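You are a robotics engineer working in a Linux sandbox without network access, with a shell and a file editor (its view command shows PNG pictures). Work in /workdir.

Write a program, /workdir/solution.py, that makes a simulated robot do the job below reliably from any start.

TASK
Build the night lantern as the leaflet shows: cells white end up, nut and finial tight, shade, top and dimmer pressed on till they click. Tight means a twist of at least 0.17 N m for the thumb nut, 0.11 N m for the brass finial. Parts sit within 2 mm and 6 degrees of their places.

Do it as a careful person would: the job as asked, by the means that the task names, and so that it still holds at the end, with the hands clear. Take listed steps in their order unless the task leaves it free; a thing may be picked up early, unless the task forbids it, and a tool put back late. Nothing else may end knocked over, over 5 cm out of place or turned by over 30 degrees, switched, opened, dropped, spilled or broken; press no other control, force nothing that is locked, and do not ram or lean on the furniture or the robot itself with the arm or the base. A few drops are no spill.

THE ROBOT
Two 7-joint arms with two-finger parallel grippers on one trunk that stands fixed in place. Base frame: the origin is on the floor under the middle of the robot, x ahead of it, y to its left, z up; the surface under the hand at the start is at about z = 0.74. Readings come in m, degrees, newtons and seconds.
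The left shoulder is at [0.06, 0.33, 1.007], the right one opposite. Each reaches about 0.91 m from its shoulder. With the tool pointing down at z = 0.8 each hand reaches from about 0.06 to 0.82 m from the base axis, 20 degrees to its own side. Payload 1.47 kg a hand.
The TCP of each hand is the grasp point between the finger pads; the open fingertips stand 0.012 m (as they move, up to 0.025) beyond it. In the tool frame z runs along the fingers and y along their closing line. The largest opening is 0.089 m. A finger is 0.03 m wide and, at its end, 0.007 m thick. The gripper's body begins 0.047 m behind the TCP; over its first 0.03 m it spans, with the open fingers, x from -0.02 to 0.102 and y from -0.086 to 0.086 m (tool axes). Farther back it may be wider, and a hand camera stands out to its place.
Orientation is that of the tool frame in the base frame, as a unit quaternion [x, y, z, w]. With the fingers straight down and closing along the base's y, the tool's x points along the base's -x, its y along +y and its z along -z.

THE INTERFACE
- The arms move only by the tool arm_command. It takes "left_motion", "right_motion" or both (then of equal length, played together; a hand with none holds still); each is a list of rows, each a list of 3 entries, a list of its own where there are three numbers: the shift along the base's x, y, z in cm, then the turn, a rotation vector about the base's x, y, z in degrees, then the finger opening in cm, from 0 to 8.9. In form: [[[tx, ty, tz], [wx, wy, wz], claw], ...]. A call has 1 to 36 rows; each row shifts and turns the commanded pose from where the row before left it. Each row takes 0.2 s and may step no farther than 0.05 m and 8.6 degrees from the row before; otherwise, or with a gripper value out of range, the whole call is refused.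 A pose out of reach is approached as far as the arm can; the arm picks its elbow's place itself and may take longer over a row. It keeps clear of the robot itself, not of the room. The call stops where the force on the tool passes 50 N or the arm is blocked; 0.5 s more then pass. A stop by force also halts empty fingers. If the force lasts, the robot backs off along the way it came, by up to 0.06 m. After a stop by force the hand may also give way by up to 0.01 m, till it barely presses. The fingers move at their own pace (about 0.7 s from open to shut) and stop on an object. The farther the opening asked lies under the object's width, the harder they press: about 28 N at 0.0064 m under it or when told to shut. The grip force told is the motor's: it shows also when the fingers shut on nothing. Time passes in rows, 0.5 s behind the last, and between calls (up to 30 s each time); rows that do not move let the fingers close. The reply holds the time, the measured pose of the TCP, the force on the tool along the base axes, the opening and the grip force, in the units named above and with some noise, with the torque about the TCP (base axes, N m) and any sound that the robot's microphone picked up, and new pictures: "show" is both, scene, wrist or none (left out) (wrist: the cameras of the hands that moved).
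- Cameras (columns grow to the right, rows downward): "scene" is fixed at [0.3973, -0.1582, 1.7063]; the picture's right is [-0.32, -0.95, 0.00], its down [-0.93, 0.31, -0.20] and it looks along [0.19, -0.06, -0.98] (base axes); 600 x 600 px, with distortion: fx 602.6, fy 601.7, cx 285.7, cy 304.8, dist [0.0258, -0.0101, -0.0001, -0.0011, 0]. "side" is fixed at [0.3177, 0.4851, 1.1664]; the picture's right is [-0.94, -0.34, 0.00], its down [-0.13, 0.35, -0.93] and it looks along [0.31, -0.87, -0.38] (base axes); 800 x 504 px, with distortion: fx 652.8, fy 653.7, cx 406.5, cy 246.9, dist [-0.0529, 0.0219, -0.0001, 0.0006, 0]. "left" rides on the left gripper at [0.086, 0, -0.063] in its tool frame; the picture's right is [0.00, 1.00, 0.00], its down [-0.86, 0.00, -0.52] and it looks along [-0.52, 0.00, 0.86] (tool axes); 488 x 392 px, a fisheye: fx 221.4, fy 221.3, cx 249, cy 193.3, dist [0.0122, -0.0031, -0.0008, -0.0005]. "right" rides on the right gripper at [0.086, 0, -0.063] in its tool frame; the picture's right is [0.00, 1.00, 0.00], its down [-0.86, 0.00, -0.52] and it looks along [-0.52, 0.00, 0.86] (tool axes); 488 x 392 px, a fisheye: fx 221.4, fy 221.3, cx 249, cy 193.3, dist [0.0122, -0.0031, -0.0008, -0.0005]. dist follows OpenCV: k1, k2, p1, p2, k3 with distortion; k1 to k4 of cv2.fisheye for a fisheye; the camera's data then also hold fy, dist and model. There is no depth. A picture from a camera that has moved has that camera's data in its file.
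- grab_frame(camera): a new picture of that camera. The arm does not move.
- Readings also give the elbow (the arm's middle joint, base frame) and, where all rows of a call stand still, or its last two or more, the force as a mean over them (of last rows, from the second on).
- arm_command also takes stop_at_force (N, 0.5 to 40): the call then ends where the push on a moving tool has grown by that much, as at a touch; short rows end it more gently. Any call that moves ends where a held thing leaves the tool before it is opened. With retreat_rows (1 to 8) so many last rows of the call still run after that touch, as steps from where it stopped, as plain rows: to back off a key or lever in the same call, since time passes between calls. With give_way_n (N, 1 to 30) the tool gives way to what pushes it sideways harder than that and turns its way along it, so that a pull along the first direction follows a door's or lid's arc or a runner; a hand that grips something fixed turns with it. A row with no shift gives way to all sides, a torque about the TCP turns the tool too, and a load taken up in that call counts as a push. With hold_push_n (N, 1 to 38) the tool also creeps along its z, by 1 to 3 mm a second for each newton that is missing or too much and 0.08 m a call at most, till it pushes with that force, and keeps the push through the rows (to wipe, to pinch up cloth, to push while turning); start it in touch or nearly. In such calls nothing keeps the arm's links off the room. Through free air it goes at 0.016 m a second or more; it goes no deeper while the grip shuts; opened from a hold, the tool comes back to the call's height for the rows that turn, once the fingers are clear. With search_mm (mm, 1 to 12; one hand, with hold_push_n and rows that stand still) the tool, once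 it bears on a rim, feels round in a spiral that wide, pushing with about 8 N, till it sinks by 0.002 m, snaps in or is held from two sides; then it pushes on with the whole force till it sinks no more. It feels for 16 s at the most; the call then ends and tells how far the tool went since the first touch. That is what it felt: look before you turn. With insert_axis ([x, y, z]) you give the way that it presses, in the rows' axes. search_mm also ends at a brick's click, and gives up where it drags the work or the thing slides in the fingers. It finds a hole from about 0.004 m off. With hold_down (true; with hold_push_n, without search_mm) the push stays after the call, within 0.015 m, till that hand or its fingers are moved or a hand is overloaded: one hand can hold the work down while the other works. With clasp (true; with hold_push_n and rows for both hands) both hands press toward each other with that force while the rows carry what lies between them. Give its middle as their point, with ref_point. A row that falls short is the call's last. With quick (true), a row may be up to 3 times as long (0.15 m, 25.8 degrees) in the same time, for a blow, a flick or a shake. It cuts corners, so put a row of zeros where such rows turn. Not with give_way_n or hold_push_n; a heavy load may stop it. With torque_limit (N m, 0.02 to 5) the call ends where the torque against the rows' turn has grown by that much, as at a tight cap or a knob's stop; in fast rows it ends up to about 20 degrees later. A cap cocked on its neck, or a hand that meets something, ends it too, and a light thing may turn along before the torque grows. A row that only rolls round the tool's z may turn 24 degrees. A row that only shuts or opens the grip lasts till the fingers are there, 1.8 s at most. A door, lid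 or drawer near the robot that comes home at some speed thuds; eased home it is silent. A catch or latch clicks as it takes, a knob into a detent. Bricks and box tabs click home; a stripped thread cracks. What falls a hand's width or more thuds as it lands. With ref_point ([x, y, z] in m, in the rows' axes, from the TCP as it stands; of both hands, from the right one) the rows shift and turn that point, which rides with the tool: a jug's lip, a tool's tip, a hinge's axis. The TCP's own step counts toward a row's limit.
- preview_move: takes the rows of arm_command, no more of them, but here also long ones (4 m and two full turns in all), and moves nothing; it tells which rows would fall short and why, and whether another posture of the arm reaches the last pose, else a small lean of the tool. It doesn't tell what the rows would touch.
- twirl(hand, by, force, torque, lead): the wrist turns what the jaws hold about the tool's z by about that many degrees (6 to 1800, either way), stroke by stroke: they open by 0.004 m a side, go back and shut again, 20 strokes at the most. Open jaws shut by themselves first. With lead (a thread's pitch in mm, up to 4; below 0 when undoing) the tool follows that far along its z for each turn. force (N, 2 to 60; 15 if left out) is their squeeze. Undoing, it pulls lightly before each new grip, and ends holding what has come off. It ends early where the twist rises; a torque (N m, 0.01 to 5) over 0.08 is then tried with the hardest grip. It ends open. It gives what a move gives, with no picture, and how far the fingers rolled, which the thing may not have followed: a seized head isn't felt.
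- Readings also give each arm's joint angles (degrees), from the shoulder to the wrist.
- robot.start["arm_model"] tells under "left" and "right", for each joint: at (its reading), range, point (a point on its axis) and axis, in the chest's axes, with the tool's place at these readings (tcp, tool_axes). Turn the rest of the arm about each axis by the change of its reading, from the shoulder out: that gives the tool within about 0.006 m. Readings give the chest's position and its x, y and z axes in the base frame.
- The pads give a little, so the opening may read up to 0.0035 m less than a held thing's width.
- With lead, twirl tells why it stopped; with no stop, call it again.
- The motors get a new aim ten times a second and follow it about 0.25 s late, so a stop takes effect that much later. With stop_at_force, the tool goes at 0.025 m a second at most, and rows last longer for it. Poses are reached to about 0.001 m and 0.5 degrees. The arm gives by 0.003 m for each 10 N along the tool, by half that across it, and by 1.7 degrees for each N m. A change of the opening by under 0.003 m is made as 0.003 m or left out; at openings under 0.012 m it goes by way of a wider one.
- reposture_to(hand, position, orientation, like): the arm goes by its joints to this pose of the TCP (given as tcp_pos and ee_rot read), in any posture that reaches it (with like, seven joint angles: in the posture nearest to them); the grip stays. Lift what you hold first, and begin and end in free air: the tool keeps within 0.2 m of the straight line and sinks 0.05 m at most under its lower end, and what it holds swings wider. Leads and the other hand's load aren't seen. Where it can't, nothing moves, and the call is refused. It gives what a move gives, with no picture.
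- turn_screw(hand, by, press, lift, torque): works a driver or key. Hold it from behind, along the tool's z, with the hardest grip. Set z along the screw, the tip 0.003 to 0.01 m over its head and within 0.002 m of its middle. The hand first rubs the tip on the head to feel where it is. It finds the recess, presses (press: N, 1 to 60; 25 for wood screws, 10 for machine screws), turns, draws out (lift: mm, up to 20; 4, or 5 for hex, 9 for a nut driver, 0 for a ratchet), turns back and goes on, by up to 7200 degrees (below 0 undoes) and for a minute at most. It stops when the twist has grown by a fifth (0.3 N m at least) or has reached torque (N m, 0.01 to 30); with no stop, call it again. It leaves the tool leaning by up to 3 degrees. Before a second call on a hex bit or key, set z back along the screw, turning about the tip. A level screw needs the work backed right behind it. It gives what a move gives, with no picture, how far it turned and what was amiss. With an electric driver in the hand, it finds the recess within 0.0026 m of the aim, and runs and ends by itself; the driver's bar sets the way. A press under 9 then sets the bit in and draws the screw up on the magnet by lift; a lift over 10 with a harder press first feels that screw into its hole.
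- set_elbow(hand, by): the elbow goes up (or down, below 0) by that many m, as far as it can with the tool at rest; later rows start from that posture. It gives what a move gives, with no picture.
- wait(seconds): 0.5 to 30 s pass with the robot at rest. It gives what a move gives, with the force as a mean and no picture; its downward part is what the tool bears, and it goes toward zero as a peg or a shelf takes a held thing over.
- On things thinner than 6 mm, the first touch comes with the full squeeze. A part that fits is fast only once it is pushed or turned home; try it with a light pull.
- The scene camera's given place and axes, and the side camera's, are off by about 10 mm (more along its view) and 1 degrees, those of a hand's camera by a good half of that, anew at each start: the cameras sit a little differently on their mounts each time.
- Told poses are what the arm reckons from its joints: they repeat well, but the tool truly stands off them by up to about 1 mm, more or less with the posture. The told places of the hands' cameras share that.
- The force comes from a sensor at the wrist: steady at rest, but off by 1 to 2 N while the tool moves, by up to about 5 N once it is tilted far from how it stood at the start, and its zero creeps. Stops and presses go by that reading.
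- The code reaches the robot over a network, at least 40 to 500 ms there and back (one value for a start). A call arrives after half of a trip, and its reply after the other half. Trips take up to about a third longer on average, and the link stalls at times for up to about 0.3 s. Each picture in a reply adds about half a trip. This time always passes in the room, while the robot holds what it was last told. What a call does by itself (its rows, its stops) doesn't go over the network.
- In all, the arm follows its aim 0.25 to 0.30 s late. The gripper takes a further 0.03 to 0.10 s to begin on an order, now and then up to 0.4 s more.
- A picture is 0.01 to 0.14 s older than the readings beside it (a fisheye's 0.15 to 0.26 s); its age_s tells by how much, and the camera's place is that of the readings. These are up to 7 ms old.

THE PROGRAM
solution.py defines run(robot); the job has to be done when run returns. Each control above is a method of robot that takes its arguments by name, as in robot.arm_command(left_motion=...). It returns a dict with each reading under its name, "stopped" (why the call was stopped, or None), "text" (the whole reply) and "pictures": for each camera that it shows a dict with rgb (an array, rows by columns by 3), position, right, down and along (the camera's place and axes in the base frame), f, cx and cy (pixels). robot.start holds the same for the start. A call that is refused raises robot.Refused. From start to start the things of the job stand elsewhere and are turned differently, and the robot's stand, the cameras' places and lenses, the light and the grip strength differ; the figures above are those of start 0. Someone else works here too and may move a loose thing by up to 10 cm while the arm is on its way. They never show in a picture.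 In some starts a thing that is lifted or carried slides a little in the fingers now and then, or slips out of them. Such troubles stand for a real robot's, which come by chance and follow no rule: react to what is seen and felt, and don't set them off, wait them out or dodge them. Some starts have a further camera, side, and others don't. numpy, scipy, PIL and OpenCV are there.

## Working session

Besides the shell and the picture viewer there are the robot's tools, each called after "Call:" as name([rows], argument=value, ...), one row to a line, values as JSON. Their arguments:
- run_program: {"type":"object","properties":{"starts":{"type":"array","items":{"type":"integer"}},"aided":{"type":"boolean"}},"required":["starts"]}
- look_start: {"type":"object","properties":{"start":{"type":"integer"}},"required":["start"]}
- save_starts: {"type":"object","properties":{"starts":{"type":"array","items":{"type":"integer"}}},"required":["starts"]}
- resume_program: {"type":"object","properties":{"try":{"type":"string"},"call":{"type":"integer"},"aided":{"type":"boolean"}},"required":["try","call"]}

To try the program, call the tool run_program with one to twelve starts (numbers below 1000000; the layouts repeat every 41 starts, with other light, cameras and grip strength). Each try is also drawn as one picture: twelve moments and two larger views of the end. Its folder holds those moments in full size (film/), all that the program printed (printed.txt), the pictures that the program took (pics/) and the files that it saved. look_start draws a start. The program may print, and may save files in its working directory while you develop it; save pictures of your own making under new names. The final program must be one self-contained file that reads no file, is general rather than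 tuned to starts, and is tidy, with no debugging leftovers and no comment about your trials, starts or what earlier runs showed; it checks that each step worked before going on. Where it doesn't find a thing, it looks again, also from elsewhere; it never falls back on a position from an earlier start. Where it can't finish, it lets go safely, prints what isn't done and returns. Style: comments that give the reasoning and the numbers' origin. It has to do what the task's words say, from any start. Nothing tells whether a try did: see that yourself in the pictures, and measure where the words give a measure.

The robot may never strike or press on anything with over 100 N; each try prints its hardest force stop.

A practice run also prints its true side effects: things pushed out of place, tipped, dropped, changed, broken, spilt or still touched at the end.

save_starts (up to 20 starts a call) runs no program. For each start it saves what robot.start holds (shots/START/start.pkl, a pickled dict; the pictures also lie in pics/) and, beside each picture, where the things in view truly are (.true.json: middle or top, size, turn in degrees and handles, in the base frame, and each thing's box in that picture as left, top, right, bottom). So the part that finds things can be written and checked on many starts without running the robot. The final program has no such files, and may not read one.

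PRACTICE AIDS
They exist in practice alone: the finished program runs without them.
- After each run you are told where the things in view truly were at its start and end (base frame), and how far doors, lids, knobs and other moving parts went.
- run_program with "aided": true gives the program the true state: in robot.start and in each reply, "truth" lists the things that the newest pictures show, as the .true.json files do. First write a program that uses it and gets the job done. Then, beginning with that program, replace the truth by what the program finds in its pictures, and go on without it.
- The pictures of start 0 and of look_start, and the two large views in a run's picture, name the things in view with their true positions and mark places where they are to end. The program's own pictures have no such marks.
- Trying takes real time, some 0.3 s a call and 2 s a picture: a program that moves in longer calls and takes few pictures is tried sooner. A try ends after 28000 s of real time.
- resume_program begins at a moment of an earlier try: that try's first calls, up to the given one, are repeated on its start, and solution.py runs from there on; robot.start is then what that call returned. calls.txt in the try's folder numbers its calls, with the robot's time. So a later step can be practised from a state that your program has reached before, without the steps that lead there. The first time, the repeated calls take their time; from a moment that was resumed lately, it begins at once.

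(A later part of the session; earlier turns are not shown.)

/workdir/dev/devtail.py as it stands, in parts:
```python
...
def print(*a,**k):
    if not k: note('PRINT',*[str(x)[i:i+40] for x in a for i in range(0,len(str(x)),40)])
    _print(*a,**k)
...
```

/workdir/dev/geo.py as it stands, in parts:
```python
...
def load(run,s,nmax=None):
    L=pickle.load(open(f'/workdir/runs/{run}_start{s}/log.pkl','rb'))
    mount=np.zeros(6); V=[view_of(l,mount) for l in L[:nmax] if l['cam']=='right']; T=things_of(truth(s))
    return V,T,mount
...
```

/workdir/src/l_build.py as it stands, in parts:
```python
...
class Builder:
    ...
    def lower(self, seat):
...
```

View /workdir/runs/020_start5/film.png

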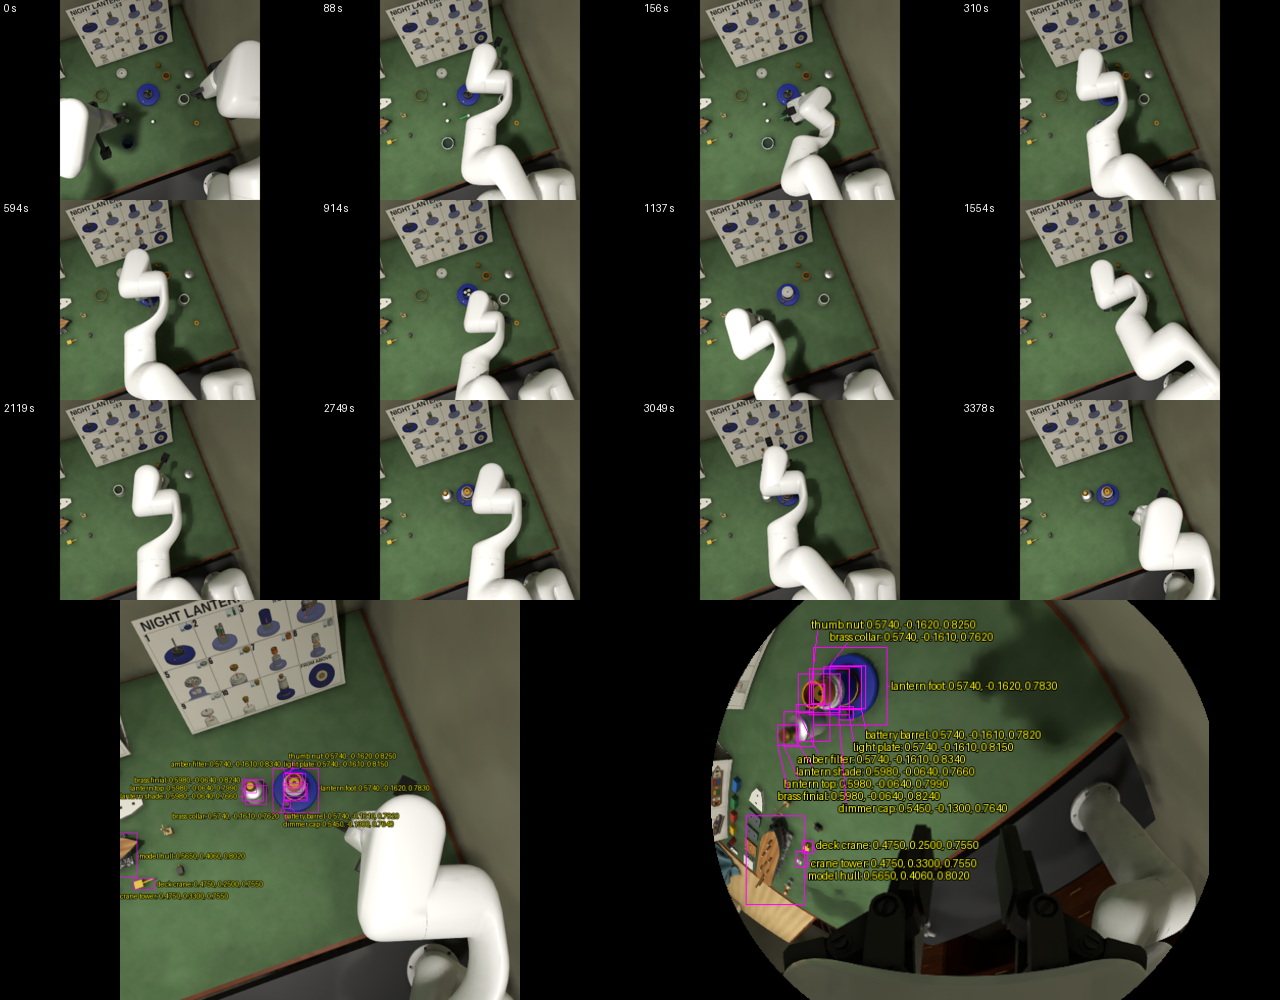

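```bash
cd /workdir; cat dev/showlog.py; python3 dev/showlog.py 020_start5 843 862 | cut -c1-260; echo; python3 dev/showlog.py 020_start5 979 991 | cut -c1-260; echo;  python3 dev/showlog.py 020_start5 1355 1375 | cut -c1-260; echo;  python3 dev/showlog.py 020_start5 1415 1428 | cut -c1-260
```

```text
import pickle,sys,numpy as np
from scipy.spatial.transform import Rotation as Rot
np.set_printoptions(precision=2,suppress=True,linewidth=220,sign=' ')
st,log=pickle.load(open(f'/workdir/runs/{sys.argv[1]}/log.pkl','rb'))
a,b=int(sys.argv[2]),int(sys.argv[3]); h=sys.argv[4] if len(sys.argv)>4 else 'right'
prev=st
for i,(n,kw,r) in enumerate(log,1):
    if isinstance(r,str) or 'time_s' not in r:
        if a<=i<=b: print(i,n,r if isinstance(r,str) else '')
        continue
    if a<=i<=b:
        p=np.array(r[h+'_tcp_pos'])*1e3; d=p-np.array(prev[h+'_tcp_pos'])*1e3
        dr=(Rot.from_quat(r[h+'_ee_rot'])*Rot.from_quat(prev[h+'_ee_rot']).inv()).as_rotvec(degrees=True)
        if n=='arm_command' and h+'_motion' in kw:
            m=kw[h+'_motion']; s=np.sum([x[0] for x in m],0)*10.; w=np.sum([x[1] for x in m],0)*1.
            print(i,'rows',len(m),'ask',s,w,'got',d,dr,'at',p,np.array(r[h+'_contact_force']),{k:v for k,v in kw.items() if 'motion' not in k} or '',(r['stopped'] or '')[:20])
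        elif n=='reposture_to': print(i,n,'err',p-np.array(kw['position'])*1e3,'at',p,r[h+'_joint angles'])
        else: print(i,n,kw,'got',d,dr,'at',p)
    prev=r
843 reposture_to err [ 0.08 -0.25  0.27] at [ 575.  -162.   879.8] [-101.6, -50.2, 101.8, 103.9, 52.3, 72.3, 135.0]
844 rows 1 ask [ 0.  0.  0.] [ 0.  0.  0.] got [ 0.1  0.2 -0.1] [-0.   -0.    0.11] at [ 575.1 -161.8  879.7] [ 1.1  0.9 -0.5] {'show': 'wrist'} 
845 rows 1 ask [  0.04   0.02 -15.03] [ 0.  0.  0.] got [ -0.2  -0.3 -15. ] [ 0.  0.  0.] at [ 574.9 -162.1  864.7] [ 1.   0.4 -0.4] {'stop_at_force': 3} 
846 rows 11 ask [  0.   0. -10.] [ 0.  0.  0.] got [ 0.4  0.1 -9.1] [ 0.    0.   -0.11] at [ 575.3 -162.   855.6] [ 0.9  0.5  0. ] {'stop_at_force': 2.5} stopped in row 11 (r
847 rows 3 ask [ 0.  0.  0.] [ 0.  0.  0.] got [ 0.   0.  -0.1] [-0.    0.   -0.11] at [ 575.3 -162.   855.5] [-0.6  0.6  3.7] {'hold_push_n': 3} 
848 rows 3 ask [ 0.   0.   1.5] [ 0.  0.  0.] got [ 0.   0.   0.1] [-0.11 -0.03  0.  ] at [ 575.3 -162.   855.6] [ 1.   0.9  0.1]  
849 rows 3 ask [ 0.   0.   1.5] [ 0.  0.  0.] got [ 0.  0.  0.] [ 0.    0.    0.11] at [ 575.3 -162.   855.6] [ 1.6  0.9 -2.7]  
850 rows 3 ask [ 0.   0.   1.5] [ 0.  0.  0.] got [-0.3  0.3  2.9] [ 0.    0.    0.36] at [ 575.  -161.7  858.5] [ 1.1  0.6 -0.7]  
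851 rows 1 ask [ 0.  0.  8.] [ 0.  0.  0.] got [-0.4 -0.2  7.7] [ 0.11  0.03  0.  ] at [ 574.6 -161.9  866.2] [ 1.   0.7 -1. ]  
852 rows 1 ask [-1.02 -0.19 -0.6 ] [ 0.  0.  0.] got [-0.5  0.1 -0.1] [-0.11 -0.03 -0.  ] at [ 574.1 -161.8  866.1] [ 1.1  0.6 -0.3] {'stop_at_force': 3} 
853 rows 11 ask [  0.   0. -10.] [ 0.  0.  0.] got [  0.7  -0.2 -10.7] [ 0.14 -0.08  0.  ] at [ 574.8 -162.   855.4] [ 4.1  0.5 -1.7] {'stop_at_force': 2.5} stopped in row 11 (r
854 rows 3 ask [ 0.  0.  0.] [ 0.  0.  0.] got [ 0.  0.  0.] [ 0.    0.   -0.14] at [ 574.8 -162.   855.4] [ 1.7 -0.3  5. ] {'hold_push_n': 3} 
855 rows 3 ask [ 0.   0.   1.5] [ 0.  0.  0.] got [-0.1  0.   0. ] [ 0.08  0.14  0.  ] at [ 574.7 -162.   855.4] [ 3.6 -0.2  1.5]  
856 rows 3 ask [ 0.   0.   1.5] [ 0.  0.  0.] got [ 0.   0.1  0. ] [ 0.  0.  0.] at [ 574.7 -161.9  855.4] [ 4.9  0.  -0.6]  
857 rows 3 ask [ 0.   0.   1.5] [ 0.  0.  0.] got [-0.5  0.   1.8] [-0.19 -0.17  0.14] at [ 574.2 -161.9  857.2] [ 3.8  0.6 -1. ]  
858 rows 3 ask [ 0.   0.   1.5] [ 0.  0.  0.] got [-0.1  0.4  2. ] [ 0.08  0.14  0.11] at [ 574.1 -161.5  859.2] [ 1.2  0.7 -0.8]  
859 rows 1 ask [ 0.   0.   7.3] [ 0.  0.  0.] got [-0.1 -0.2  7.3] [ 0.  0.  0.] at [ 574.  -161.7  866.5] [ 1.   0.7 -0.6]  
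860 rows 1 ask [ 0.9   0.49 -1.2 ] [ 0.  0.  0.] got [ 1.   0.  -1.4] [ 0.    0.   -0.11] at [ 575.  -161.7  865.1] [ 1.3  0.8 -0.8] {'stop_at_force': 3} 
861 rows 11 ask [  0.   0. -10.] [ 0.  0.  0.] got [-0.2  0.3 -9.4] [ 0.  0.  0.] at [ 574.8 -161.4  855.7] [ 1.5 -0.3 -0.2] {'stop_at_force': 2.5} stopped in row 11 (r
862 rows 3 ask [ 0.  0.  0.] [ 0.  0.  0.] got [ 0.  -0.1  0. ] [ 0.  0.  0.] at [ 574.8 -161.5  855.7] [-0.3 -0.4  3.5] {'hold_push_n': 3} 

979 rows 3 ask [ 0.   0.   1.5] [ 0.  0.  0.] got [ 0.  -0.1  0. ] [ 0.  0.  0.] at [ 573.8 -161.9  855.1] [ 3.3  2.9  1.6]  
980 rows 3 ask [ 0.   0.   1.5] [ 0.  0.  0.] got [-0.1  0.   0. ] [ 0.  0.  0.] at [ 573.7 -161.9  855.1] [ 4.3  3.1 -1.6]  
981 rows 3 ask [ 0.   0.   1.5] [ 0.  0.  0.] got [-0.3 -0.4  1.7] [-0.   -0.16  0.16] at [ 573.4 -162.3  856.8] [ 2.5  2.8 -0.6]  
982 rows 3 ask [ 0.   0.   1.5] [ 0.  0.  0.] got [ 0.2 -0.2  2. ] [-0.08  0.08 -0.16] at [ 573.6 -162.5  858.8] [ 1.6  0.8 -0.4]  
983 rows 1 ask [ 0.   0.   7.4] [ 0.  0.  0.] got [-0.6 -0.5  7.6] [ 0.  0.  0.] at [ 573.  -163.   866.4] [ 1.3  0.8 -0.5]  
984 rows 1 ask [-0.38  1.78 -1.3 ] [ 0.  0.  0.] got [-0.2  2.4 -1. ] [ 0.  0.  0.] at [ 572.8 -160.6  865.4] [ 1.4  0.6 -0.7] {'stop_at_force': 3} 
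985 rows 11 ask [  0.   0. -10.] [ 0.  0.  0.] got [  0.8  -1.1 -10.3] [ 0.    0.16  0.  ] at [ 573.6 -161.7  855.1] [ 3.   0.8 -0.4] {'stop_at_force': 2.5} stopped in row 11 (r
986 rows 3 ask [ 0.  0.  0.] [ 0.  0.  0.] got [ 0.  0.  0.] [-0.16 -0.16  0.  ] at [ 573.6 -161.7  855.1] [ 1.1 -1.1  5. ] {'hold_push_n': 3} 
987 rows 3 ask [ 0.   0.   1.5] [ 0.  0.  0.] got [ 0.   0.1  0. ] [ 0.  0.  0.] at [ 573.6 -161.6  855.1] [ 3.3 -1.3  1.4]  
988 rows 3 ask [ 0.   0.   1.5] [ 0.  0.  0.] got [ 0.  0.  0.] [ 0.08  0.08 -0.16] at [ 573.6 -161.6  855.1] [ 4.3 -1.3  0. ]  
989 rows 3 ask [ 0.   0.   1.5] [ 0.  0.  0.] got [-0.4  0.4  0.2] [-0.08 -0.08  0.16] at [ 573.2 -161.2  855.3] [ 4.9 -1.  -3.9]  
990 rows 12 ask [ 0.  0.  0.] [  -0.     -0.76 -270.  ] got [ 0.3  0.2 -1.2] [-0.23  0.13 90.05] at [ 573.5 -161.   854.1] [ 3.8 -0.2  3.2] {'hold_push_n': 4, 'torque_limit': 0.1} 
991 rows 5 ask [ 0.  0.  0.] [ 0.  0.  0.] got [ 0.  0.  0.] [ 0.11  0.11 -0.11] at [ 573.5 -161.   854.1] [ 4.5  0.   1.2] {'hold_push_n': 1} 

1355 reposture_to err [ 0.34 -0.04 -0.12] at [ 576.1 -161.1  946.4] [-100.7, -46.6, 96.6, 98.3, 47.1, 79.6, 122.5]
1356 rows 1 ask [ 0.  0.  0.] [ 0.  0.  0.] got [ 0.  -0.1  0.2] [ 0.  0.  0.] at [ 576.1 -161.2  946.6] [ 1.5  1.5 -1.2] {'show': 'wrist'} 
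1357 rows 1 ask [ -0.2   -0.2  -15.03] [ 0.  0.  0.] got [ -0.6  -0.8 -15.5] [-0.   -0.   -0.51] at [ 575.5 -162.   931.1] [ 1.5  1.5 -1.2] {'stop_at_force': 3} 
1358 rows 11 ask [  0.   0. -10.] [ 0.  0.  0.] got [-0.4  1.2 -5. ] [ 0.06  0.15  0.15] at [ 575.1 -160.8  926.1] [ 1.   1.4 -1.8] {'stop_at_force': 2.5} stopped in row 8 (ri
1359 rows 3 ask [ 0.  0.  0.] [ 0.  0.  0.] got [ 0.2  0.  -0.3] [-0.   -0.   -0.15] at [ 575.3 -160.8  925.8] [-0.6  1.7  4.6] {'hold_push_n': 3} 
1360 rows 3 ask [ 0.   0.   1.5] [ 0.  0.  0.] got [-0.2  0.1  0.1] [ 0.    0.    0.15] at [ 575.1 -160.7  925.9] [ 0.7  1.6  1.4]  
1361 rows 3 ask [ 0.   0.   1.5] [ 0.  0.  0.] got [-0.1  0.   0. ] [-0.06 -0.15  0.  ] at [ 575.  -160.7  925.9] [ 1.2  1.5 -0.5]  
1362 rows 3 ask [ 0.   0.   1.5] [ 0.  0.  0.] got [ 0.2  0.1  1.7] [ 0.06  0.15 -0.  ] at [ 575.2 -160.6  927.6] [ 1.5  1.6 -1.9]  
1363 rows 3 ask [ 0.   0.   1.5] [ 0.  0.  0.] got [ 0.2 -0.5  1.6] [-0.06 -0.15  0.  ] at [ 575.4 -161.1  929.2] [ 1.6  1.7 -1.9]  
1364 rows 1 ask [ 0.   0.   4.3] [ 0.  0.  0.] got [ 0.7 -0.2  4.1] [ 0.  0.  0.] at [ 576.1 -161.3  933.3] [ 1.6  1.2 -1.9]  
1365 rows 1 ask [ 0.15 -1.13 -1.7 ] [ 0.  0.  0.] got [-0.8 -0.8 -1.8] [ 0.  0.  0.] at [ 575.3 -162.1  931.5] [ 1.5  1.4 -1.9] {'stop_at_force': 3} 
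1366 rows 11 ask [  0.   0. -10.] [ 0.  0.  0.] got [ 0.5 -0.5 -1.8] [ 0.  0.  0.] at [ 575.8 -162.6  929.7] [ 1.7  1.5 -0.9] {'stop_at_force': 2.5} stopped in row 6 (ri
1367 rows 3 ask [ 0.  0.  0.] [ 0.  0.  0.] got [ 0.2 -0.7 -0.4] [ 0.21  0.09 -0.  ] at [ 576.  -163.3  929.3] [ 0.1  1.   4.1] {'hold_push_n': 3} 
1368 rows 3 ask [ 0.   0.   1.5] [ 0.  0.  0.] got [ 0.   0.6  0.2] [-0.17 -0.19 -0.11] at [ 576.  -162.7  929.5] [ 1.9  0.7  1.7]  
1369 rows 3 ask [ 0.   0.   1.5] [ 0.  0.  0.] got [-0.1  0.1  0. ] [ 0.06  0.15  0.11] at [ 575.9 -162.6  929.5] [ 1.7  1.3 -0.5]  
1370 rows 3 ask [ 0.   0.   1.5] [ 0.  0.  0.] got [-0.2  0.   1.9] [ 0.  0.  0.] at [ 575.7 -162.6  931.4] [ 1.4  1.5 -1.6]  
1371 rows 1 ask [ 0.   0.   2.1] [ 0.  0.  0.] got [ 0.   0.1  1.6] [ 0.  0.  0.] at [ 575.7 -162.5  933. ] [ 1.7  1.4 -2. ]  
1372 rows 1 ask [ 0.35  1.8  -1.6 ] [ 0.  0.  0.] got [ 0.9  1.8 -1.6] [ 0.  0.  0.] at [ 576.6 -160.7  931.4] [ 1.5  1.4 -1.8] {'stop_at_force': 3} 
1373 rows 11 ask [  0.   0. -10.] [ 0.  0.  0.] got [-1.1  0.3 -5.5] [-0.11 -0.04  0.  ] at [ 575.5 -160.4  925.9] [ 0.1  2.1 -0.3] {'stop_at_force': 2.5} stopped in row 9 (ri
1374 rows 3 ask [ 0.  0.  0.] [ 0.  0.  0.] got [ 0.3 -0.1 -0.1] [ 0.  0.  0.] at [ 575.8 -160.5  925.8] [-1.1  2.   2.6] {'hold_push_n': 3} 
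1375 rows 3 ask [ 0.   0.   1.5] [ 0.  0.  0.] got [-0.3  0.1  0. ] [-0.06 -0.15  0.  ] at [ 575.5 -160.4  925.8] [ 0.   1.7  1.7]  

1415 rows 1 ask [ 0.   0.   1.7] [ 0.  0.  0.] got [-0.1 -0.2  1.9] [ 0.  0.  0.] at [ 574.9 -162.9  933.7] [ 1.2  1.3 -2.1]  
1416 rows 1 ask [ 0.51  3.03 -3.9 ] [ 0.  0.  0.] got [ 0.5  3.3 -3.6] [ 0.  0.  0.] at [ 575.4 -159.6  930.1] [ 1.1  1.7 -2. ] {'stop_at_force': 3} 
1417 rows 11 ask [  0.   0. -10.] [ 0.  0.  0.] got [-0.3 -0.3 -4.4] [ 0.  0.  0.] at [ 575.1 -159.9  925.7] [ 1.3  1.3 -0.6] {'stop_at_force': 2.5} stopped in row 7 (ri
1418 rows 3 ask [ 0.  0.  0.] [ 0.  0.  0.] got [ 0.1 -0.2 -0.1] [ 0.06  0.15 -0.  ] at [ 575.2 -160.1  925.6] [ 0.4  1.1  2.4] {'hold_push_n': 3} 
1419 rows 3 ask [ 0.   0.   1.5] [ 0.  0.  0.] got [-0.1  0.   0. ] [-0.06 -0.15  0.  ] at [ 575.1 -160.1  925.6] [ 1.   1.1  1.5]  
1420 rows 3 ask [ 0.   0.   1.5] [ 0.  0.  0.] got [ 0.   0.3  0.1] [ 0.  0.  0.] at [ 575.1 -159.8  925.7] [ 1.   0.8 -0.6]  
1421 rows 3 ask [ 0.   0.   1.5] [ 0.  0.  0.] got [-0.1 -0.1  1.6] [ 0.  0.  0.] at [ 575.  -159.9  927.3] [ 1.1  1.1 -1.7]  
1422 rows 3 ask [ 0.   0.   1.5] [ 0.  0.  0.] got [-0.1  0.   1.7] [ 0.  0.  0.] at [ 574.9 -159.9  929. ] [ 1.1  1.1 -1.7]  
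1423 rows 1 ask [ 0.   0.   4.5] [ 0.  0.  0.] got [ 0.2  1.   4.4] [ 0.  0.  0.] at [ 575.1 -158.9  933.4] [ 1.5  1.5 -1.7]  
1424 rows 3 ask [ 0.   0.   1.5] [ 0.  0.  0.] got [ 0.1 -0.5  1.3] [ 0.  0.  0.] at [ 575.2 -159.4  934.7] [ 1.5  1.3 -2.1]  
1425 rows 3 ask [ 0.   0.   1.5] [ 0.  0.  0.] got [-0.1  0.2  1.8] [ 0.  0.  0.] at [ 575.1 -159.2  936.5] [ 1.2  1.5 -2. ]  
1426 rows 1 ask [  0.     0.    38.54] [ 0.  0.  0.] got [-0.2  0.2 38.6] [ 0.  0.  0.] at [ 574.9 -159.   975.1] [ 1.3  1.5 -1.7]  
1427 reposture_to err [-0.19  0.    0.03] at [ 556.6 -117.6  992.3] [-95.2, -44.2, 93.3, 94.1, 44.3, 84.8, 146.1]
1428 reposture_to err [ 0.43 -0.34 -0.82] at [681.5 -86.6 851.7] [-131.6, -56.2, 132.2, 66.4, 40.0, 73.2, -161.8]
```

```bash
cd /workdir; for r in 017_start11 017_start2 016_start16 016_start11; do echo $r; grep -A7 "in hand" runs/$r/notes.txt | grep -B2 -A2 " pull " | cut -c1-120; done; grep -n -A12 "def holds" /tmp/src_017/l_build.py
```

```text
017_start11
164 270 in hand 5.27 [0.1, 0.36]
164 270 PRINT collar: it has slid in the fingers
165 271 pull False 85.62 [-0.2 -0.5 -0.6]
169 277 bare 1313 0
170 278 in hand 0.01 [0.35, 0.35]
--
231 377 in hand -0.4 [0.24, 0.24]
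234 383 peck 0 0 [ 0.29 -0.55 -3.9 ] [-2.1 -1.   3.4]
235 384 pull False 83.1 [ 0.6 -0.4 -1.9]
239 388 peck 0.8 0 [-0.9   0.08 -0.4 ] [-2.1 -1.2  3.3]
240 390 pull False 87.9 [-0.3 -0.6 -0.1]
244 394 peck -0.8 0 [0.6  0.18 0.8 ] [-1.6 -0.6  3.7]
245 396 pull False 88.5 [-0.2 -0.2  0. ]
249 400 peck 0 0.8 [-0.2   1.08  0.6 ] [-1.5 -0.6  3.5]
--
--
302 469 in hand 0.18 [0.29, 0.29]
305 474 peck 0 0 [-0.61 -0.34 -4.2 ] [-4.1 -2.   3.7]
306 475 pull False 82.8 [-1.8 -2.1 -1.5]
310 480 peck 0.8 0 [ 1.15  0.04 -0.2 ] [-1.5 -0.2  3.7]
311 481 pull False 88.5 [ 0.  -0.3 -0.1]
315 486 peck -0.8 0 [-0.15 -0.16 -0.1 ] [-1.4 -0.3  3.7]
316 487 pull False 87.5 [-0.3 -0.2 -0.4]
320 492 peck 0 0.8 [-0.55 -0.26 -0.1 ] [-1.3 -0.4  4. ]
--
--
375 563 in hand -0.16 [0.31, 0.31]
378 568 peck 0 0 [ 0.   -0.37 -3.9 ] [-2.9 -1.   4.7]
379 569 pull True 83.2 [-0.2 -0.4  0.1]
380 572 stroke 225.52 225.52 82.2 [0.07, 0.02, 0.02] None
385 580 grip nut 150 0 24.3
--
550 866 in hand -0.28 [0.25, 0.25]
553 870 peck 0 0 [ 1.05 -0.21 -1.8 ] [ 3.2 -1.   2.6]
554 872 pull True 147.2 [ 2.2 -0.9 -0.4]
559 880 grip finial 165 0 24.7
560 884 stroke 315.39 315.39 146.2 [-0.04, 0.04, 0.02] None
017_start2
222 394 in hand -0.6 [0.22, 0.22]
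225 399 peck 0 0 [ 0.46 -0.96 -4.3 ] [-2.8 -1.9  3.3]
226 401 pull False 82.7 [-0.6 -2.5 -1.1]
230 406 peck 0.8 0 [ 0.23  1.44 -0.4 ] [-1.6  0.2  3.4]
231 408 pull False 87.4 [-0.4  0.1 -0.3]
235 412 peck -0.8 0 [-0.67 -0.66 -0.3 ] [-1.7  0.1  3.5]
236 414 pull False 87.5 [-0.5  0.1 -0.2]
240 418 peck 0 0.8 [ 0.33 -0.56 -0.4 ] [-1.7  0.2  3.4]
--
--
295 493 in hand 1.81 [0.23, 0.22]
298 498 peck 0 0 [ 0.87 -0.15 -3.31] [1.2 0.  4.5]
299 500 pull True 83.69 [0.6 0.  0.8]
300 504 stroke 292.18 292.18 82.79 [-0.09, 0.03, 0.01] None
305 511 grip nut 128 0 23.2
--
433 732 in hand 5.18 [-0.01, 0.26]
436 736 peck 0 0 [ 0.16  0.25 -0.78] [-0.6  0.1  2.9]
437 738 pull False 148.22 [ 0.2  0.  -1.4]
441 743 peck 0.8 0 [ 0.2  -0.03 -0.48] [-3.8  0.4  2.7]
442 745 pull True 148.52 [-1.6  0.1 -0.1]
443 747 stroke 180.46 180.46 148.02 [0.04, 0.02, 0.02] None
448 755 grip finial 135 0 24.7
016_start16
016_start11
202:    def holds(self):
203-        """Whether the load resists a light pull."""
204-        arm = self.arm
205-        held = arm.rows(UP * 0.003, step=0.7 * MM, stop_at_force=3)["stopped"]
206-        note("pull", bool(held), self.height / MM, arm.force)
207-        return bool(held)
208-
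209-    def lower(self, seat):
210-        arm, fit = self.arm, FITS[seat.name]
211-        # Over the collar's seat the palm would meet the post, so the collar falls the last 5 mm.
212-        end = fit.seat + 0.005 if fit.finish == "let fall" else fit.seat
213-        arm.rows(UP * (end - self.height - (0.003 if fit.finish == "lower" else 0)), step=3 * MM, stop_at_force=4)
214-        note("lowered", self.height / MM - end / MM, arm.force)
```

```bash
cd /workdir; cat > /tmp/tr.py <<'E'
import pickle,sys,numpy as np
st,log=pickle.load(open(f'/workdir/runs/{sys.argv[1]}/log.pkl','rb')); a,b=int(sys.argv[2]),int(sys.argv[3]); names=sys.argv[4].split(',')
last=None
for i,(n,kw,r) in enumerate(log,1):
    if isinstance(r,str) or not a<=i<=b: continue
    snd=[l for l in r.get('text','').split('\n') if 'sound' in l.lower() or 'heard' in l.lower()]
    if snd: print(i,snd)
    if r.get('truth') and r.get('pictures'):
        T=r['truth']; T=T['things'] if isinstance(T,dict) else T
        s=[(t['name'].split()[-1],t['centre'],t.get('tilt'),t['yaw']) for t in T if any(x in t['name'] for x in names)]
        if s!=last: print(i,r['time_s'],s)
        last=s
E
python3 /tmp/tr.py 020_start5 1155 1450 shade,top,foot; python3 dev/showlog.py 020_start5 1158 1166 | cut -c1-230;  python3 dev/showlog.py 020_start5 1179 1185 | cut -c1-230; python3 dev/showlog.py 020_start5 1248 1254 | cut -c1-230
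```

```text
1157 2206.9 [('foot', [0.573, -0.161, 0.783], 0, -138.0), ('shade', [0.574, -0.161, 0.897], 0, 165.0), ('top', [0.609, -0.396, 0.753], 0, -138.0)]
1162 ['heard: snap']
1169 2228.4 [('foot', [0.574, -0.161, 0.783], 0, -138.0), ('shade', [0.574, -0.161, 0.843], 0, 165.0), ('top', [0.609, -0.396, 0.753], 0, -138.0)]
1176 2240.4 [('foot', [0.574, -0.161, 0.783], 0, -138.0), ('shade', [0.574, -0.161, 0.843], 0, 165.0), ('top', [0.635, -0.099, 0.905], 1, -138.0)]
1178 2242.9 [('foot', [0.574, -0.161, 0.783], 0, -138.0), ('shade', [0.574, -0.161, 0.843], 0, 165.0), ('top', [0.573, -0.16, 0.903], 1, -138.0)]
1181 ['heard: snap']
1189 2259.6 [('foot', [0.574, -0.161, 0.783], 0, -138.0), ('shade', [0.574, -0.161, 0.843], 0, 165.0), ('top', [0.574, -0.161, 0.876], 0, -138.0)]
1195 ['heard: thud']
1358 ['heard: pop']
1429 2706.2 [('foot', [0.574, -0.162, 0.783], 0, -138.0), ('shade', [0.68, -0.086, 0.771], 0, 105.0), ('top', [0.68, -0.086, 0.804], 0, 162.0)]
1438 2718.4 [('foot', [0.574, -0.162, 0.783], 0, -138.0), ('shade', [0.598, -0.064, 0.766], 0, 15.0), ('top', [0.598, -0.064, 0.799], 0, 73.0)]
1158 rows 2 ask [  0.05   0.2  -44.11] [ 0.  0.  0.] got [ -0.5  -0.7 -44. ] [ 0.  0.  0.] at [ 573.9 -160.5  886. ] [ 1.6  0.8 -0.6] {'stop_at_force': 3} 
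1159 rows 11 ask [  0.   0. -10.] [ 0.  0.  0.] got [ 0.8  0.4 -9.2] [ 0.  0.  0.] at [ 574.7 -160.1  876.8] [ 1.3  0.7  1.4] {'stop_at_force': 2.5} 
1160 rows 6 ask [ 0.  0.  0.] [ 0.  0.  0.] got [ 0.2  0.1 -0.2] [-0.02 -0.16 -0.  ] at [ 574.9 -160.   876.6] [-1.2  0.7 10.8] {'hold_push_n': 12} 
1161 rows 6 ask [ 0.  0.  0.] [ 0.  0.  0.] got [ 0.2  0.1 -0.1] [ 0.02  0.16  0.  ] at [ 575.1 -159.9  876.5] [-3.9  0.8 17.9] {'hold_push_n': 18} 
1162 rows 6 ask [ 0.  0.  0.] [ 0.  0.  0.] got [-0.4  0.  -1.4] [ 0.16 -0.02  0.  ] at [ 574.7 -159.9  875.1] [-8.8  0.7 23.5] {'hold_push_n': 24} 
1163 rows 5 ask [ 0.  0.  0.] [ 0.  0.  0.] got [-0.1  0.1  0. ] [-0.25 -0.05  0.09] at [ 574.6 -159.8  875.1] [ 1.3  0.5 -0.5] {'hold_push_n': 1} 
1164 rows 1 ask [ 0.  0.  0.] [ 0.  0.  0.] got [ 0.   0.1  0. ] [ 0.  0.  0.] at [ 574.6 -159.7  875.1] [ 1.6  1.2 -0.4]  
1165 rows 1 ask [  0.     0.    35.34] [ 0.  0.  0.] got [-0.3 -0.3 35.3] [ 0.07 -0.09  0.07] at [ 574.3 -160.   910.4] [ 1.5  1.1 -0.3]  
1166 rows 1 ask [ 0.  0.  0.] [ 0.  0.  0.] got [-0.1  0.   0.1] [-0.07  0.09 -0.16] at [ 574.2 -160.   910.5] [ 1.6  0.9 -0.2]  
1179 rows 1 ask [ -0.14  -0.14 -15.09] [ 0.  0.  0.] got [  0.   -0.6 -15.8] [ 0.  0.  0.] at [ 573.6 -160.2  903.5] [ 1.2  0.8 -0.9] {'stop_at_force': 3} 
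1180 rows 11 ask [  0.   0. -10.] [ 0.  0.  0.] got [ 0.5  0.1 -9.2] [ 0.  0.  0.] at [ 574.1 -160.1  894.3] [ 1.6  0.5 -0.7] {'stop_at_force': 2.5} 
1181 rows 6 ask [ 0.  0.  0.] [ 0.  0.  0.] got [ 0.5 -0.3 -1.9] [-0.08 -0.41  0.  ] at [ 574.6 -160.4  892.4] [-0.9  0.5  9.9] {'hold_push_n': 12} 
1182 rows 5 ask [ 0.  0.  0.] [ 0.  0.  0.] got [-0.1  0.   0. ] [-0.11 -0.04 -0.  ] at [ 574.5 -160.4  892.4] [ 3.7  0.   1.5] {'hold_push_n': 1} 
1183 rows 1 ask [ 0.  0.  0.] [ 0.  0.  0.] got [-0.8  0.8 -0.7] [ 0.14  0.56 -0.  ] at [ 573.7 -159.6  891.7] [ 1.1  0.9 -0.3]  
1184 rows 1 ask [  0.     0.    38.48] [ 0.  0.  0.] got [ 0.3 -0.3 38.7] [-0.   -0.   -0.15] at [ 574.  -159.9  930.4] [ 1.4  0.8 -0.5]  
1185 rows 1 ask [ 0.  0.  0.] [ 0.  0.  0.] got [ 0.   0.2 -0.2] [ 0.    0.    0.15] at [ 574.  -159.7  930.2] [ 1.3  1.2 -0.2]  
1248 rows 1 ask [ 0.  0.  0.] [ 0.  0.  0.] got [-0.1 -0.2 -0.1] [-0.07  0.14  0.  ] at [705.5 -41.2 839.3] [ 1.6  1.  -0.1] {'show': 'wrist'} 
1249 reposture_to err [ 0.31 -0.7   0.35] at [ 589.2   32.7  900.8] [-107.7, -57.1, 112.9, 72.1, 51.4, 81.7, 143.0]
1250 reposture_to err [ 0.46 -0.57  0.4 ] at [ 623.7    6.9  846.4] [-88.9, -59.3, 114.2, 105.3, 74.0, 27.4, 162.8]
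1251 rows 2 ask [  0.   0. -75.] [ 0.  0.  0.] got [ -0.7  -0.4 -75.1] [ 0.  0.  0.] at [ 623.     6.5  771.3] [ 0.   1.4 -0.9] {'stop_at_force': 4} 
1252 rows 1 ask [ 0.  0.  0.] [ 0.  0.  0.] got [-0.1  0.1  0. ] [ 0.  0.  0.] at [ 622.9    6.6  771.3] [ 0.   1.5 -0.9]  
1253 rows 2 ask [  0.    0.   75.3] [ 0.  0.  0.] got [  0.4   0.2  75.4] [ 0.  0.  0.] at [ 623.3    6.8  846.7] [ 0.3  1.2 -1.2]  stopped in row 2 (ri
1254 rows 1 ask [ 0.  0.  0.] [ 0.  0.  0.] got [ 0.  -0.1 -0.1] [ 0.  0.  0.] at [ 623.3    6.7  846.6] [ 0.1  1.  -1.4]  
```

```bash
cd /workdir; python3 dev/showlog.py 017_start11 551 612 | grep -v "ask \[ *-\?0. *-\?0. *-\?0. *\] \[ *0. *0. *0.\]xx" | cut -c1-215; python3 /tmp/tr.py 017_start11 0 700 xx; python3 /tmp/tr.py 017_start2 0 700 xx
```

```text
551 rows 1 ask [ -0.33  -0.19 -16.02] [ 0.  0.  0.] got [ -0.6   0.  -15.8] [ 0.  0.  0.] at [ 596.2 -104.7  930.8] [ 0.1 -0.1 -0.8] {'stop_at_force': 3} 
552 rows 10 ask [ 0.  0. -9.] [ 0.  0.  0.] got [ 0.9 -0.4 -4.3] [ 0.03 -0.11  0.  ] at [ 597.1 -105.1  926.5] [ 2.7 -1.2 -1. ] {'stop_at_force': 2.5} stopped in row 7 (ri
553 rows 3 ask [ 0.  0.  0.] [ 0.  0.  0.] got [ 0.3 -0.2 -1.4] [ 0.14 -0.08  0.  ] at [ 597.4 -105.3  925.1] [ 3.2 -1.   2.6] {'hold_push_n': 3} 
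554 rows 5 ask [ 0.  0.  3.] [ 0.  0.  0.] got [ 0.   0.1  0. ] [-0.11 -0.03 -0.  ] at [ 597.4 -105.2  925.1] [ 2.2 -0.9 -0.4] {'stop_at_force': 3} stopped in row 5 (ri
555 rows 1 ask [ 0.  0.  0.] [ 0.  0.  0.] got [-1.   0.2 -0.1] [ 0.19  0.17  0.11] at [ 596.4 -105.   925. ] [ 0.1 -0.1 -0.2]  
556 rows 1 ask [ 0.45  0.07  0.1 ] [-0.03  0.11  0.  ] got [ 0.  0.  0.] [ 0.  0.  0.] at [ 596.4 -105.   925. ] [ 0.2  0.  -0.3]  
557 rows 14 ask [ 0.  0.  0.] [   0.    0.  315.] got [ 0.7 -0.1  0.7] [ -0.02   0.23 -44.73] at [ 597.1 -105.1  925.7] [ 0.2 -0.3 -0.2]  
558 rows 1 ask [-0.25  0.17 -0.6 ] [-0.01 -0.11 -0.  ] got [-0.2  0.5 -1.3] [-0.    0.   -0.24] at [ 596.9 -104.6  924.4] [ 0.1 -0.5 -0.4]  
559 rows 1 ask [ 0.  0.  0.] [ 0.  0.  0.] got [ 0.  -0.2  0.1] [ 0.  0.  0.] at [ 596.9 -104.8  924.5] [-0.4 -0.9  0. ]  
560 rows 14 ask [ 0.  0.  0.] [   0.   -0. -315.] got [-0.1 -1.2 -1. ] [ 0.15 -0.13 44.61] at [ 596.8 -106.   923.5] [-1.4 -2.9  3.4] {'hold_push_n': 4, 'torque_limit': 0.1} 
561 rows 1 ask [ 0.  0.  0.] [ 0.  0.  0.] got [-0.1  0.   0. ] [-0.08 -0.14 -0.  ] at [ 596.7 -106.   923.5] [ 0.1 -0.1 -0.3]  
562 rows 1 ask [ 0.15  1.07  0.52] [-0.03  0.11  0.  ] got [ 0.5  2.8 -2.4] [-0.   -0.    0.47] at [ 597.2 -103.2  921.1] [ 0.1  0.1 -0.3]  
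563 rows 14 ask [ 0.  0.  0.] [   0.    0.  315.] got [-0.5 -0.2 -0.3] [  0.13   0.15 -44.95] at [ 596.7 -103.4  920.8] [ 0.3  0.2 -0.3]  
564 rows 1 ask [ 0.15 -1.53  3.22] [-0.11  0.01  0.  ] got [ 0.2 -1.6  3.2] [ 0.    0.   -0.13] at [ 596.9 -105.   924. ] [-0.4  0.1  0.1]  
565 rows 1 ask [ 0.  0.  0.] [ 0.  0.  0.] got [ 0.  -0.1 -0.1] [ 0.  0.  0.] at [ 596.9 -105.1  923.9] [-0.3  0.  -0.1]  
566 rows 14 ask [ 0.  0.  0.] [  -0.   -0. -315.] got [ 0.3 -0.7 -1.1] [-0.32  0.23 44.86] at [ 597.2 -105.8  922.8] [-3.5 -1.6  4.1] {'hold_push_n': 4, 'torque_limit': 0.1} 
567 rows 1 ask [ 0.  0.  0.] [ 0.  0.  0.] got [-0.3  0.1  0.1] [ 0.14 -0.08  0.  ] at [ 596.9 -105.7  922.9] [ 0.2 -0.2 -0.3]  
568 rows 1 ask [-0.05  0.77  0.24] [ 0.14 -0.08 -0.  ] got [ 0.2  1.7 -3.3] [ 0.  0.  0.] at [ 597.1 -104.   919.6] [-0.1 -0.5  0.1]  
569 rows 14 ask [ 0.  0.  0.] [ -0.   0. 315.] got [ 0.2 -0.1  0.5] [  0.16  -0.36 -44.39] at [ 597.3 -104.1  920.1] [ 0.6 -0.5  0.1]  
570 rows 1 ask [-0.45 -0.83  3.04] [ 0.03  0.23 -0.  ] got [-0.9 -0.4  2.9] [ 0.29  0.43 -0.11] at [ 596.4 -104.5  923. ] [-0.1 -0.1  0.1]  
571 rows 1 ask [ 0.  0.  0.] [ 0.  0.  0.] got [ 0.8 -0.8  0.1] [ 0.  0.  0.] at [ 597.2 -105.3  923.1] [-0.2  0.3  0.1]  
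572 rows 14 ask [ 0.  0.  0.] [  -0.    0. -315.] got [-0.2 -0.2 -1.2] [-0.4  -0.26 44.61] at [ 597.  -105.5  921.9] [ 1.  -0.7  2.6] {'hold_push_n': 4, 'torque_limit': 0.1} 
573 rows 1 ask [ 0.  0.  0.] [ 0.  0.  0.] got [-0.1 -0.2 -2.2] [ 0.  0.  0.] at [ 596.9 -105.7  919.7] [-0.3 -0.5 -0.5]  
574 rows 1 ask [-0.05  0.77  2.57] [ 0.22  0.06 -0.  ] got [-0.1  1.7  2.3] [ 0.35  0.45 -0.  ] at [ 596.8 -104.   922. ] [-0.3 -0.4 -0.4]  
575 rows 14 ask [ 0.  0.  0.] [ -0.   0. 315.] got [-0.3  0.  -0.1] [ -0.34  -0.09 -44.72] at [ 596.5 -104.   921.9] [-0.1  0.1 -0.2]  
576 rows 1 ask [ 0.35 -0.93  0.37] [-0.03 -0.23 -0.  ] got [ 1.  -0.8  0.3] [ 0.1  -0.13 -0.36] at [ 597.5 -104.8  922.2] [-0.2  0.  -0.2]  
577 rows 1 ask [ 0.  0.  0.] [ 0.  0.  0.] got [-0.6 -0.7 -0.1] [ 0.31 -0.27 -0.  ] at [ 596.9 -105.5  922.1] [ 0.9  0.   0.2]  
578 rows 14 ask [ 0.  0.  0.] [  -0.    0. -315.] got [ 0.4 -0.1 -1.1] [-0.37 -0.02 44.83] at [ 597.3 -105.6  921. ] [-4.5 -2.8  3.7] {'hold_push_n': 4, 'torque_limit': 0.1} 
579 rows 1 ask [ 0.  0.  0.] [ 0.  0.  0.] got [-0.2  0.1 -1.2] [ 0.   -0.    0.47] at [ 597.1 -105.5  919.8] [-0.2  0.  -0.2]  
580 rows 1 ask [-0.25  0.57  1.59] [-0.11 -0.03 -0.  ] got [ 0.1  1.3 -2.2] [ 0.  0.  0.] at [ 597.2 -104.2  917.6] [-0.4 -0.2 -0.2]  
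581 rows 14 ask [ 0.  0.  0.] [ -0.   0. 315.] got [ 0.  -0.3  1.2] [  0.03  -0.07 -44.83] at [ 597.2 -104.5  918.8] [-0.3 -0.5 -0.3]  
582 rows 1 ask [-0.35 -0.43  2.59] [-0.1   0.13 -0.  ] got [-0.8 -0.6  1.8] [ 0.    0.   -0.23] at [ 596.4 -105.1  920.6] [-0.4  0.  -0.2]  
583 rows 1 ask [ 0.  0.  0.] [ 0.  0.  0.] got [ 0.1  0.1 -0.1] [ 0.  0.  0.] at [ 596.5 -105.   920.5] [-0.3  0.  -0.1]  
584 rows 14 ask [ 0.  0.  0.] [   0.   -0. -315.] got [ 0.2 -1.  -1.3] [-0.36  0.23 44.73] at [ 596.7 -106.   919.2] [-2.5 -2.2  3.9] {'hold_push_n': 4, 'torque_limit': 0.1} 
585 rows 1 ask [ 0.  0.  0.] [ 0.  0.  0.] got [ 0.  0.  0.] [ 0.14 -0.08 -0.14] at [ 596.7 -106.   919.2] [-0.2  0.2 -0.4]  
586 rows 1 ask [ 0.15  1.07  1.32] [ 0.11  0.03 -0.  ] got [-0.1  2.  -1. ] [ 0.  0.  0.] at [ 596.6 -104.   918.2] [ 0.1  0.  -0.3]  
587 rows 14 ask [ 0.  0.  0.] [  0.  -0. 315.] got [-0.2 -0.1  0.1] [  0.23   0.02 -44.36] at [ 596.4 -104.1  918.3] [-0.3 -0.4 -0.2]  
588 rows 1 ask [ 0.45 -0.83  2.22] [-0.11  0.01  0.  ] got [ 1.  -1.   1.4] [-0.01 -0.11 -0.24] at [ 597.4 -105.1  919.7] [-0.1 -0.7 -0.4]  
589 rows 1 ask [ 0.  0.  0.] [ 0.  0.  0.] got [ 0.  -0.2 -0.1] [ 0.11 -0.01  0.  ] at [ 597.4 -105.3  919.6] [-0.6 -1.  -0.4]  
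590 rows 14 ask [ 0.  0.  0.] [  -0.    0. -315.] got [ 0.1 -0.3 -1.2] [-0.24  0.17 44.96] at [ 597.5 -105.6  918.4] [-1.7 -1.6  2.9] {'hold_push_n': 4, 'torque_limit': 0.1} 
591 rows 1 ask [ 0.  0.  0.] [ 0.  0.  0.] got [-0.2  0.8 -2.6] [-0.    0.   -0.22] at [ 597.3 -104.8  915.8] [ 0.1 -0.1 -0.4]  
592 rows 1 ask [-0.45 -0.13  3.84] [ 0.03 -0.11  0.  ] got [ 0.   0.1  4.4] [ 0.  0.  0.] at [ 597.3 -104.7  920.2] [-0.1 -0.2 -0.1]  
593 rows 14 ask [ 0.  0.  0.] [   0.    0.  315.] got [ 0.1  0.4 -0.1] [  0.02  -0.23 -44.61] at [ 597.4 -104.3  920.1] [-0.2 -0.2  0.2]  
594 rows 1 ask [-0.55 -0.63 -0.46] [ 0.01  0.11 -0.  ] got [-1.3 -1.5 -1.5] [ 0.   -0.   -0.24] at [ 596.1 -105.8  918.6] [-0.3 -0.4  0.1]  
595 rows 1 ask [ 0.  0.  0.] [ 0.  0.  0.] got [ 0.2  0.5  0.3] [ 0.  0.  0.] at [ 596.3 -105.3  918.9] [ 0.1  1.1  0.3]  
596 rows 14 ask [ 0.  0.  0.] [  -0.    0. -315.] got [ 1.6 -1.8 -0.7] [ -0.4   -0.26 103.28] at [ 597.9 -107.1  918.2] [ 0.5  0.   0. ] {'hold_push_n': 4, 'torque_limit': 0.1} stopped in row 13 (r
597 rows 1 ask [ 0.  0.  0.] [ 0.  0.  0.] got [ 0.  -0.1  0. ] [ 0.    0.16  0.32] at [ 597.9 -107.2  918.2] [-0.3 -0.2 -0.5]  
598 rows 1 ask [-1.05  2.27  0.69] [-0.08  0.24  0.  ] got [-0.8  2.1  0.9] [-0.   -0.16 -0.  ] at [ 597.1 -105.1  919.1] [-0.3 -0.3 -0.6]  
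599 rows 10 ask [ 0.  0.  0.] [   0.    0.  225.] got [-0.5  1.  -0.2] [   0.44    0.29 -134.55] at [ 596.6 -104.1  918.9] [-0.6  0.1 -0.3]  
600 rows 1 ask [ 0.25 -0.83 -0.01] [ 0.  0.  0.] got [ 1.  -1.3  0.6] [ 0.    0.   -0.15] at [ 597.6 -105.4  919.5] [-0.2 -0.1 -0.3]  
601 rows 1 ask [ 0.  0.  0.] [ 0.  0.  0.] got [ 0.1  0.2 -0.1] [-0.11  0.04  0.  ] at [ 597.7 -105.2  919.4] [ 0.3  0.  -0.4]  
602 rows 36 ask [ 0.  0.  0.] [   0.    0. -108.] got [ 0.2  0.1 -0.3] [  0.33  -0.41 -17.44] at [ 597.9 -105.1  919.1] [-0.4 -0.4  0.7] {'hold_push_n': 14, 'torque_limit': 0.165} stopped in row 7 (ri
603 rows 1 ask [ 0.  0.  0.] [ 0.  0.  0.] got [ 0.  -0.1 -0.1] [ 0.  0.  0.] at [ 597.9 -105.2  919. ] [ 0.2 -0.3 -0.2]  
604 rows 1 ask [  0.    0.   34.9] [ 0.  0.  0.] got [ 0.  -0.7 34.9] [ 0.1  -0.06  0.  ] at [ 597.9 -105.9  953.9] [-0.6 -0.3 -0.2]  
605 rows 1 ask [ 0.  0.  0.] [ 0.  0.  0.] got [ 0.2 -0.1 -0.3] [-0.1   0.06 -0.  ] at [ 598.1 -106.   953.6] [-0.2 -0.2  0.2] {'show': 'wrist'} 
146 ['heard: snap']
468 ['heard: snap']
480 ['heard: thud']
520 ['heard: snap']
151 ['heard: snap']
398 ['heard: snap']
418 ['heard: snap']
```

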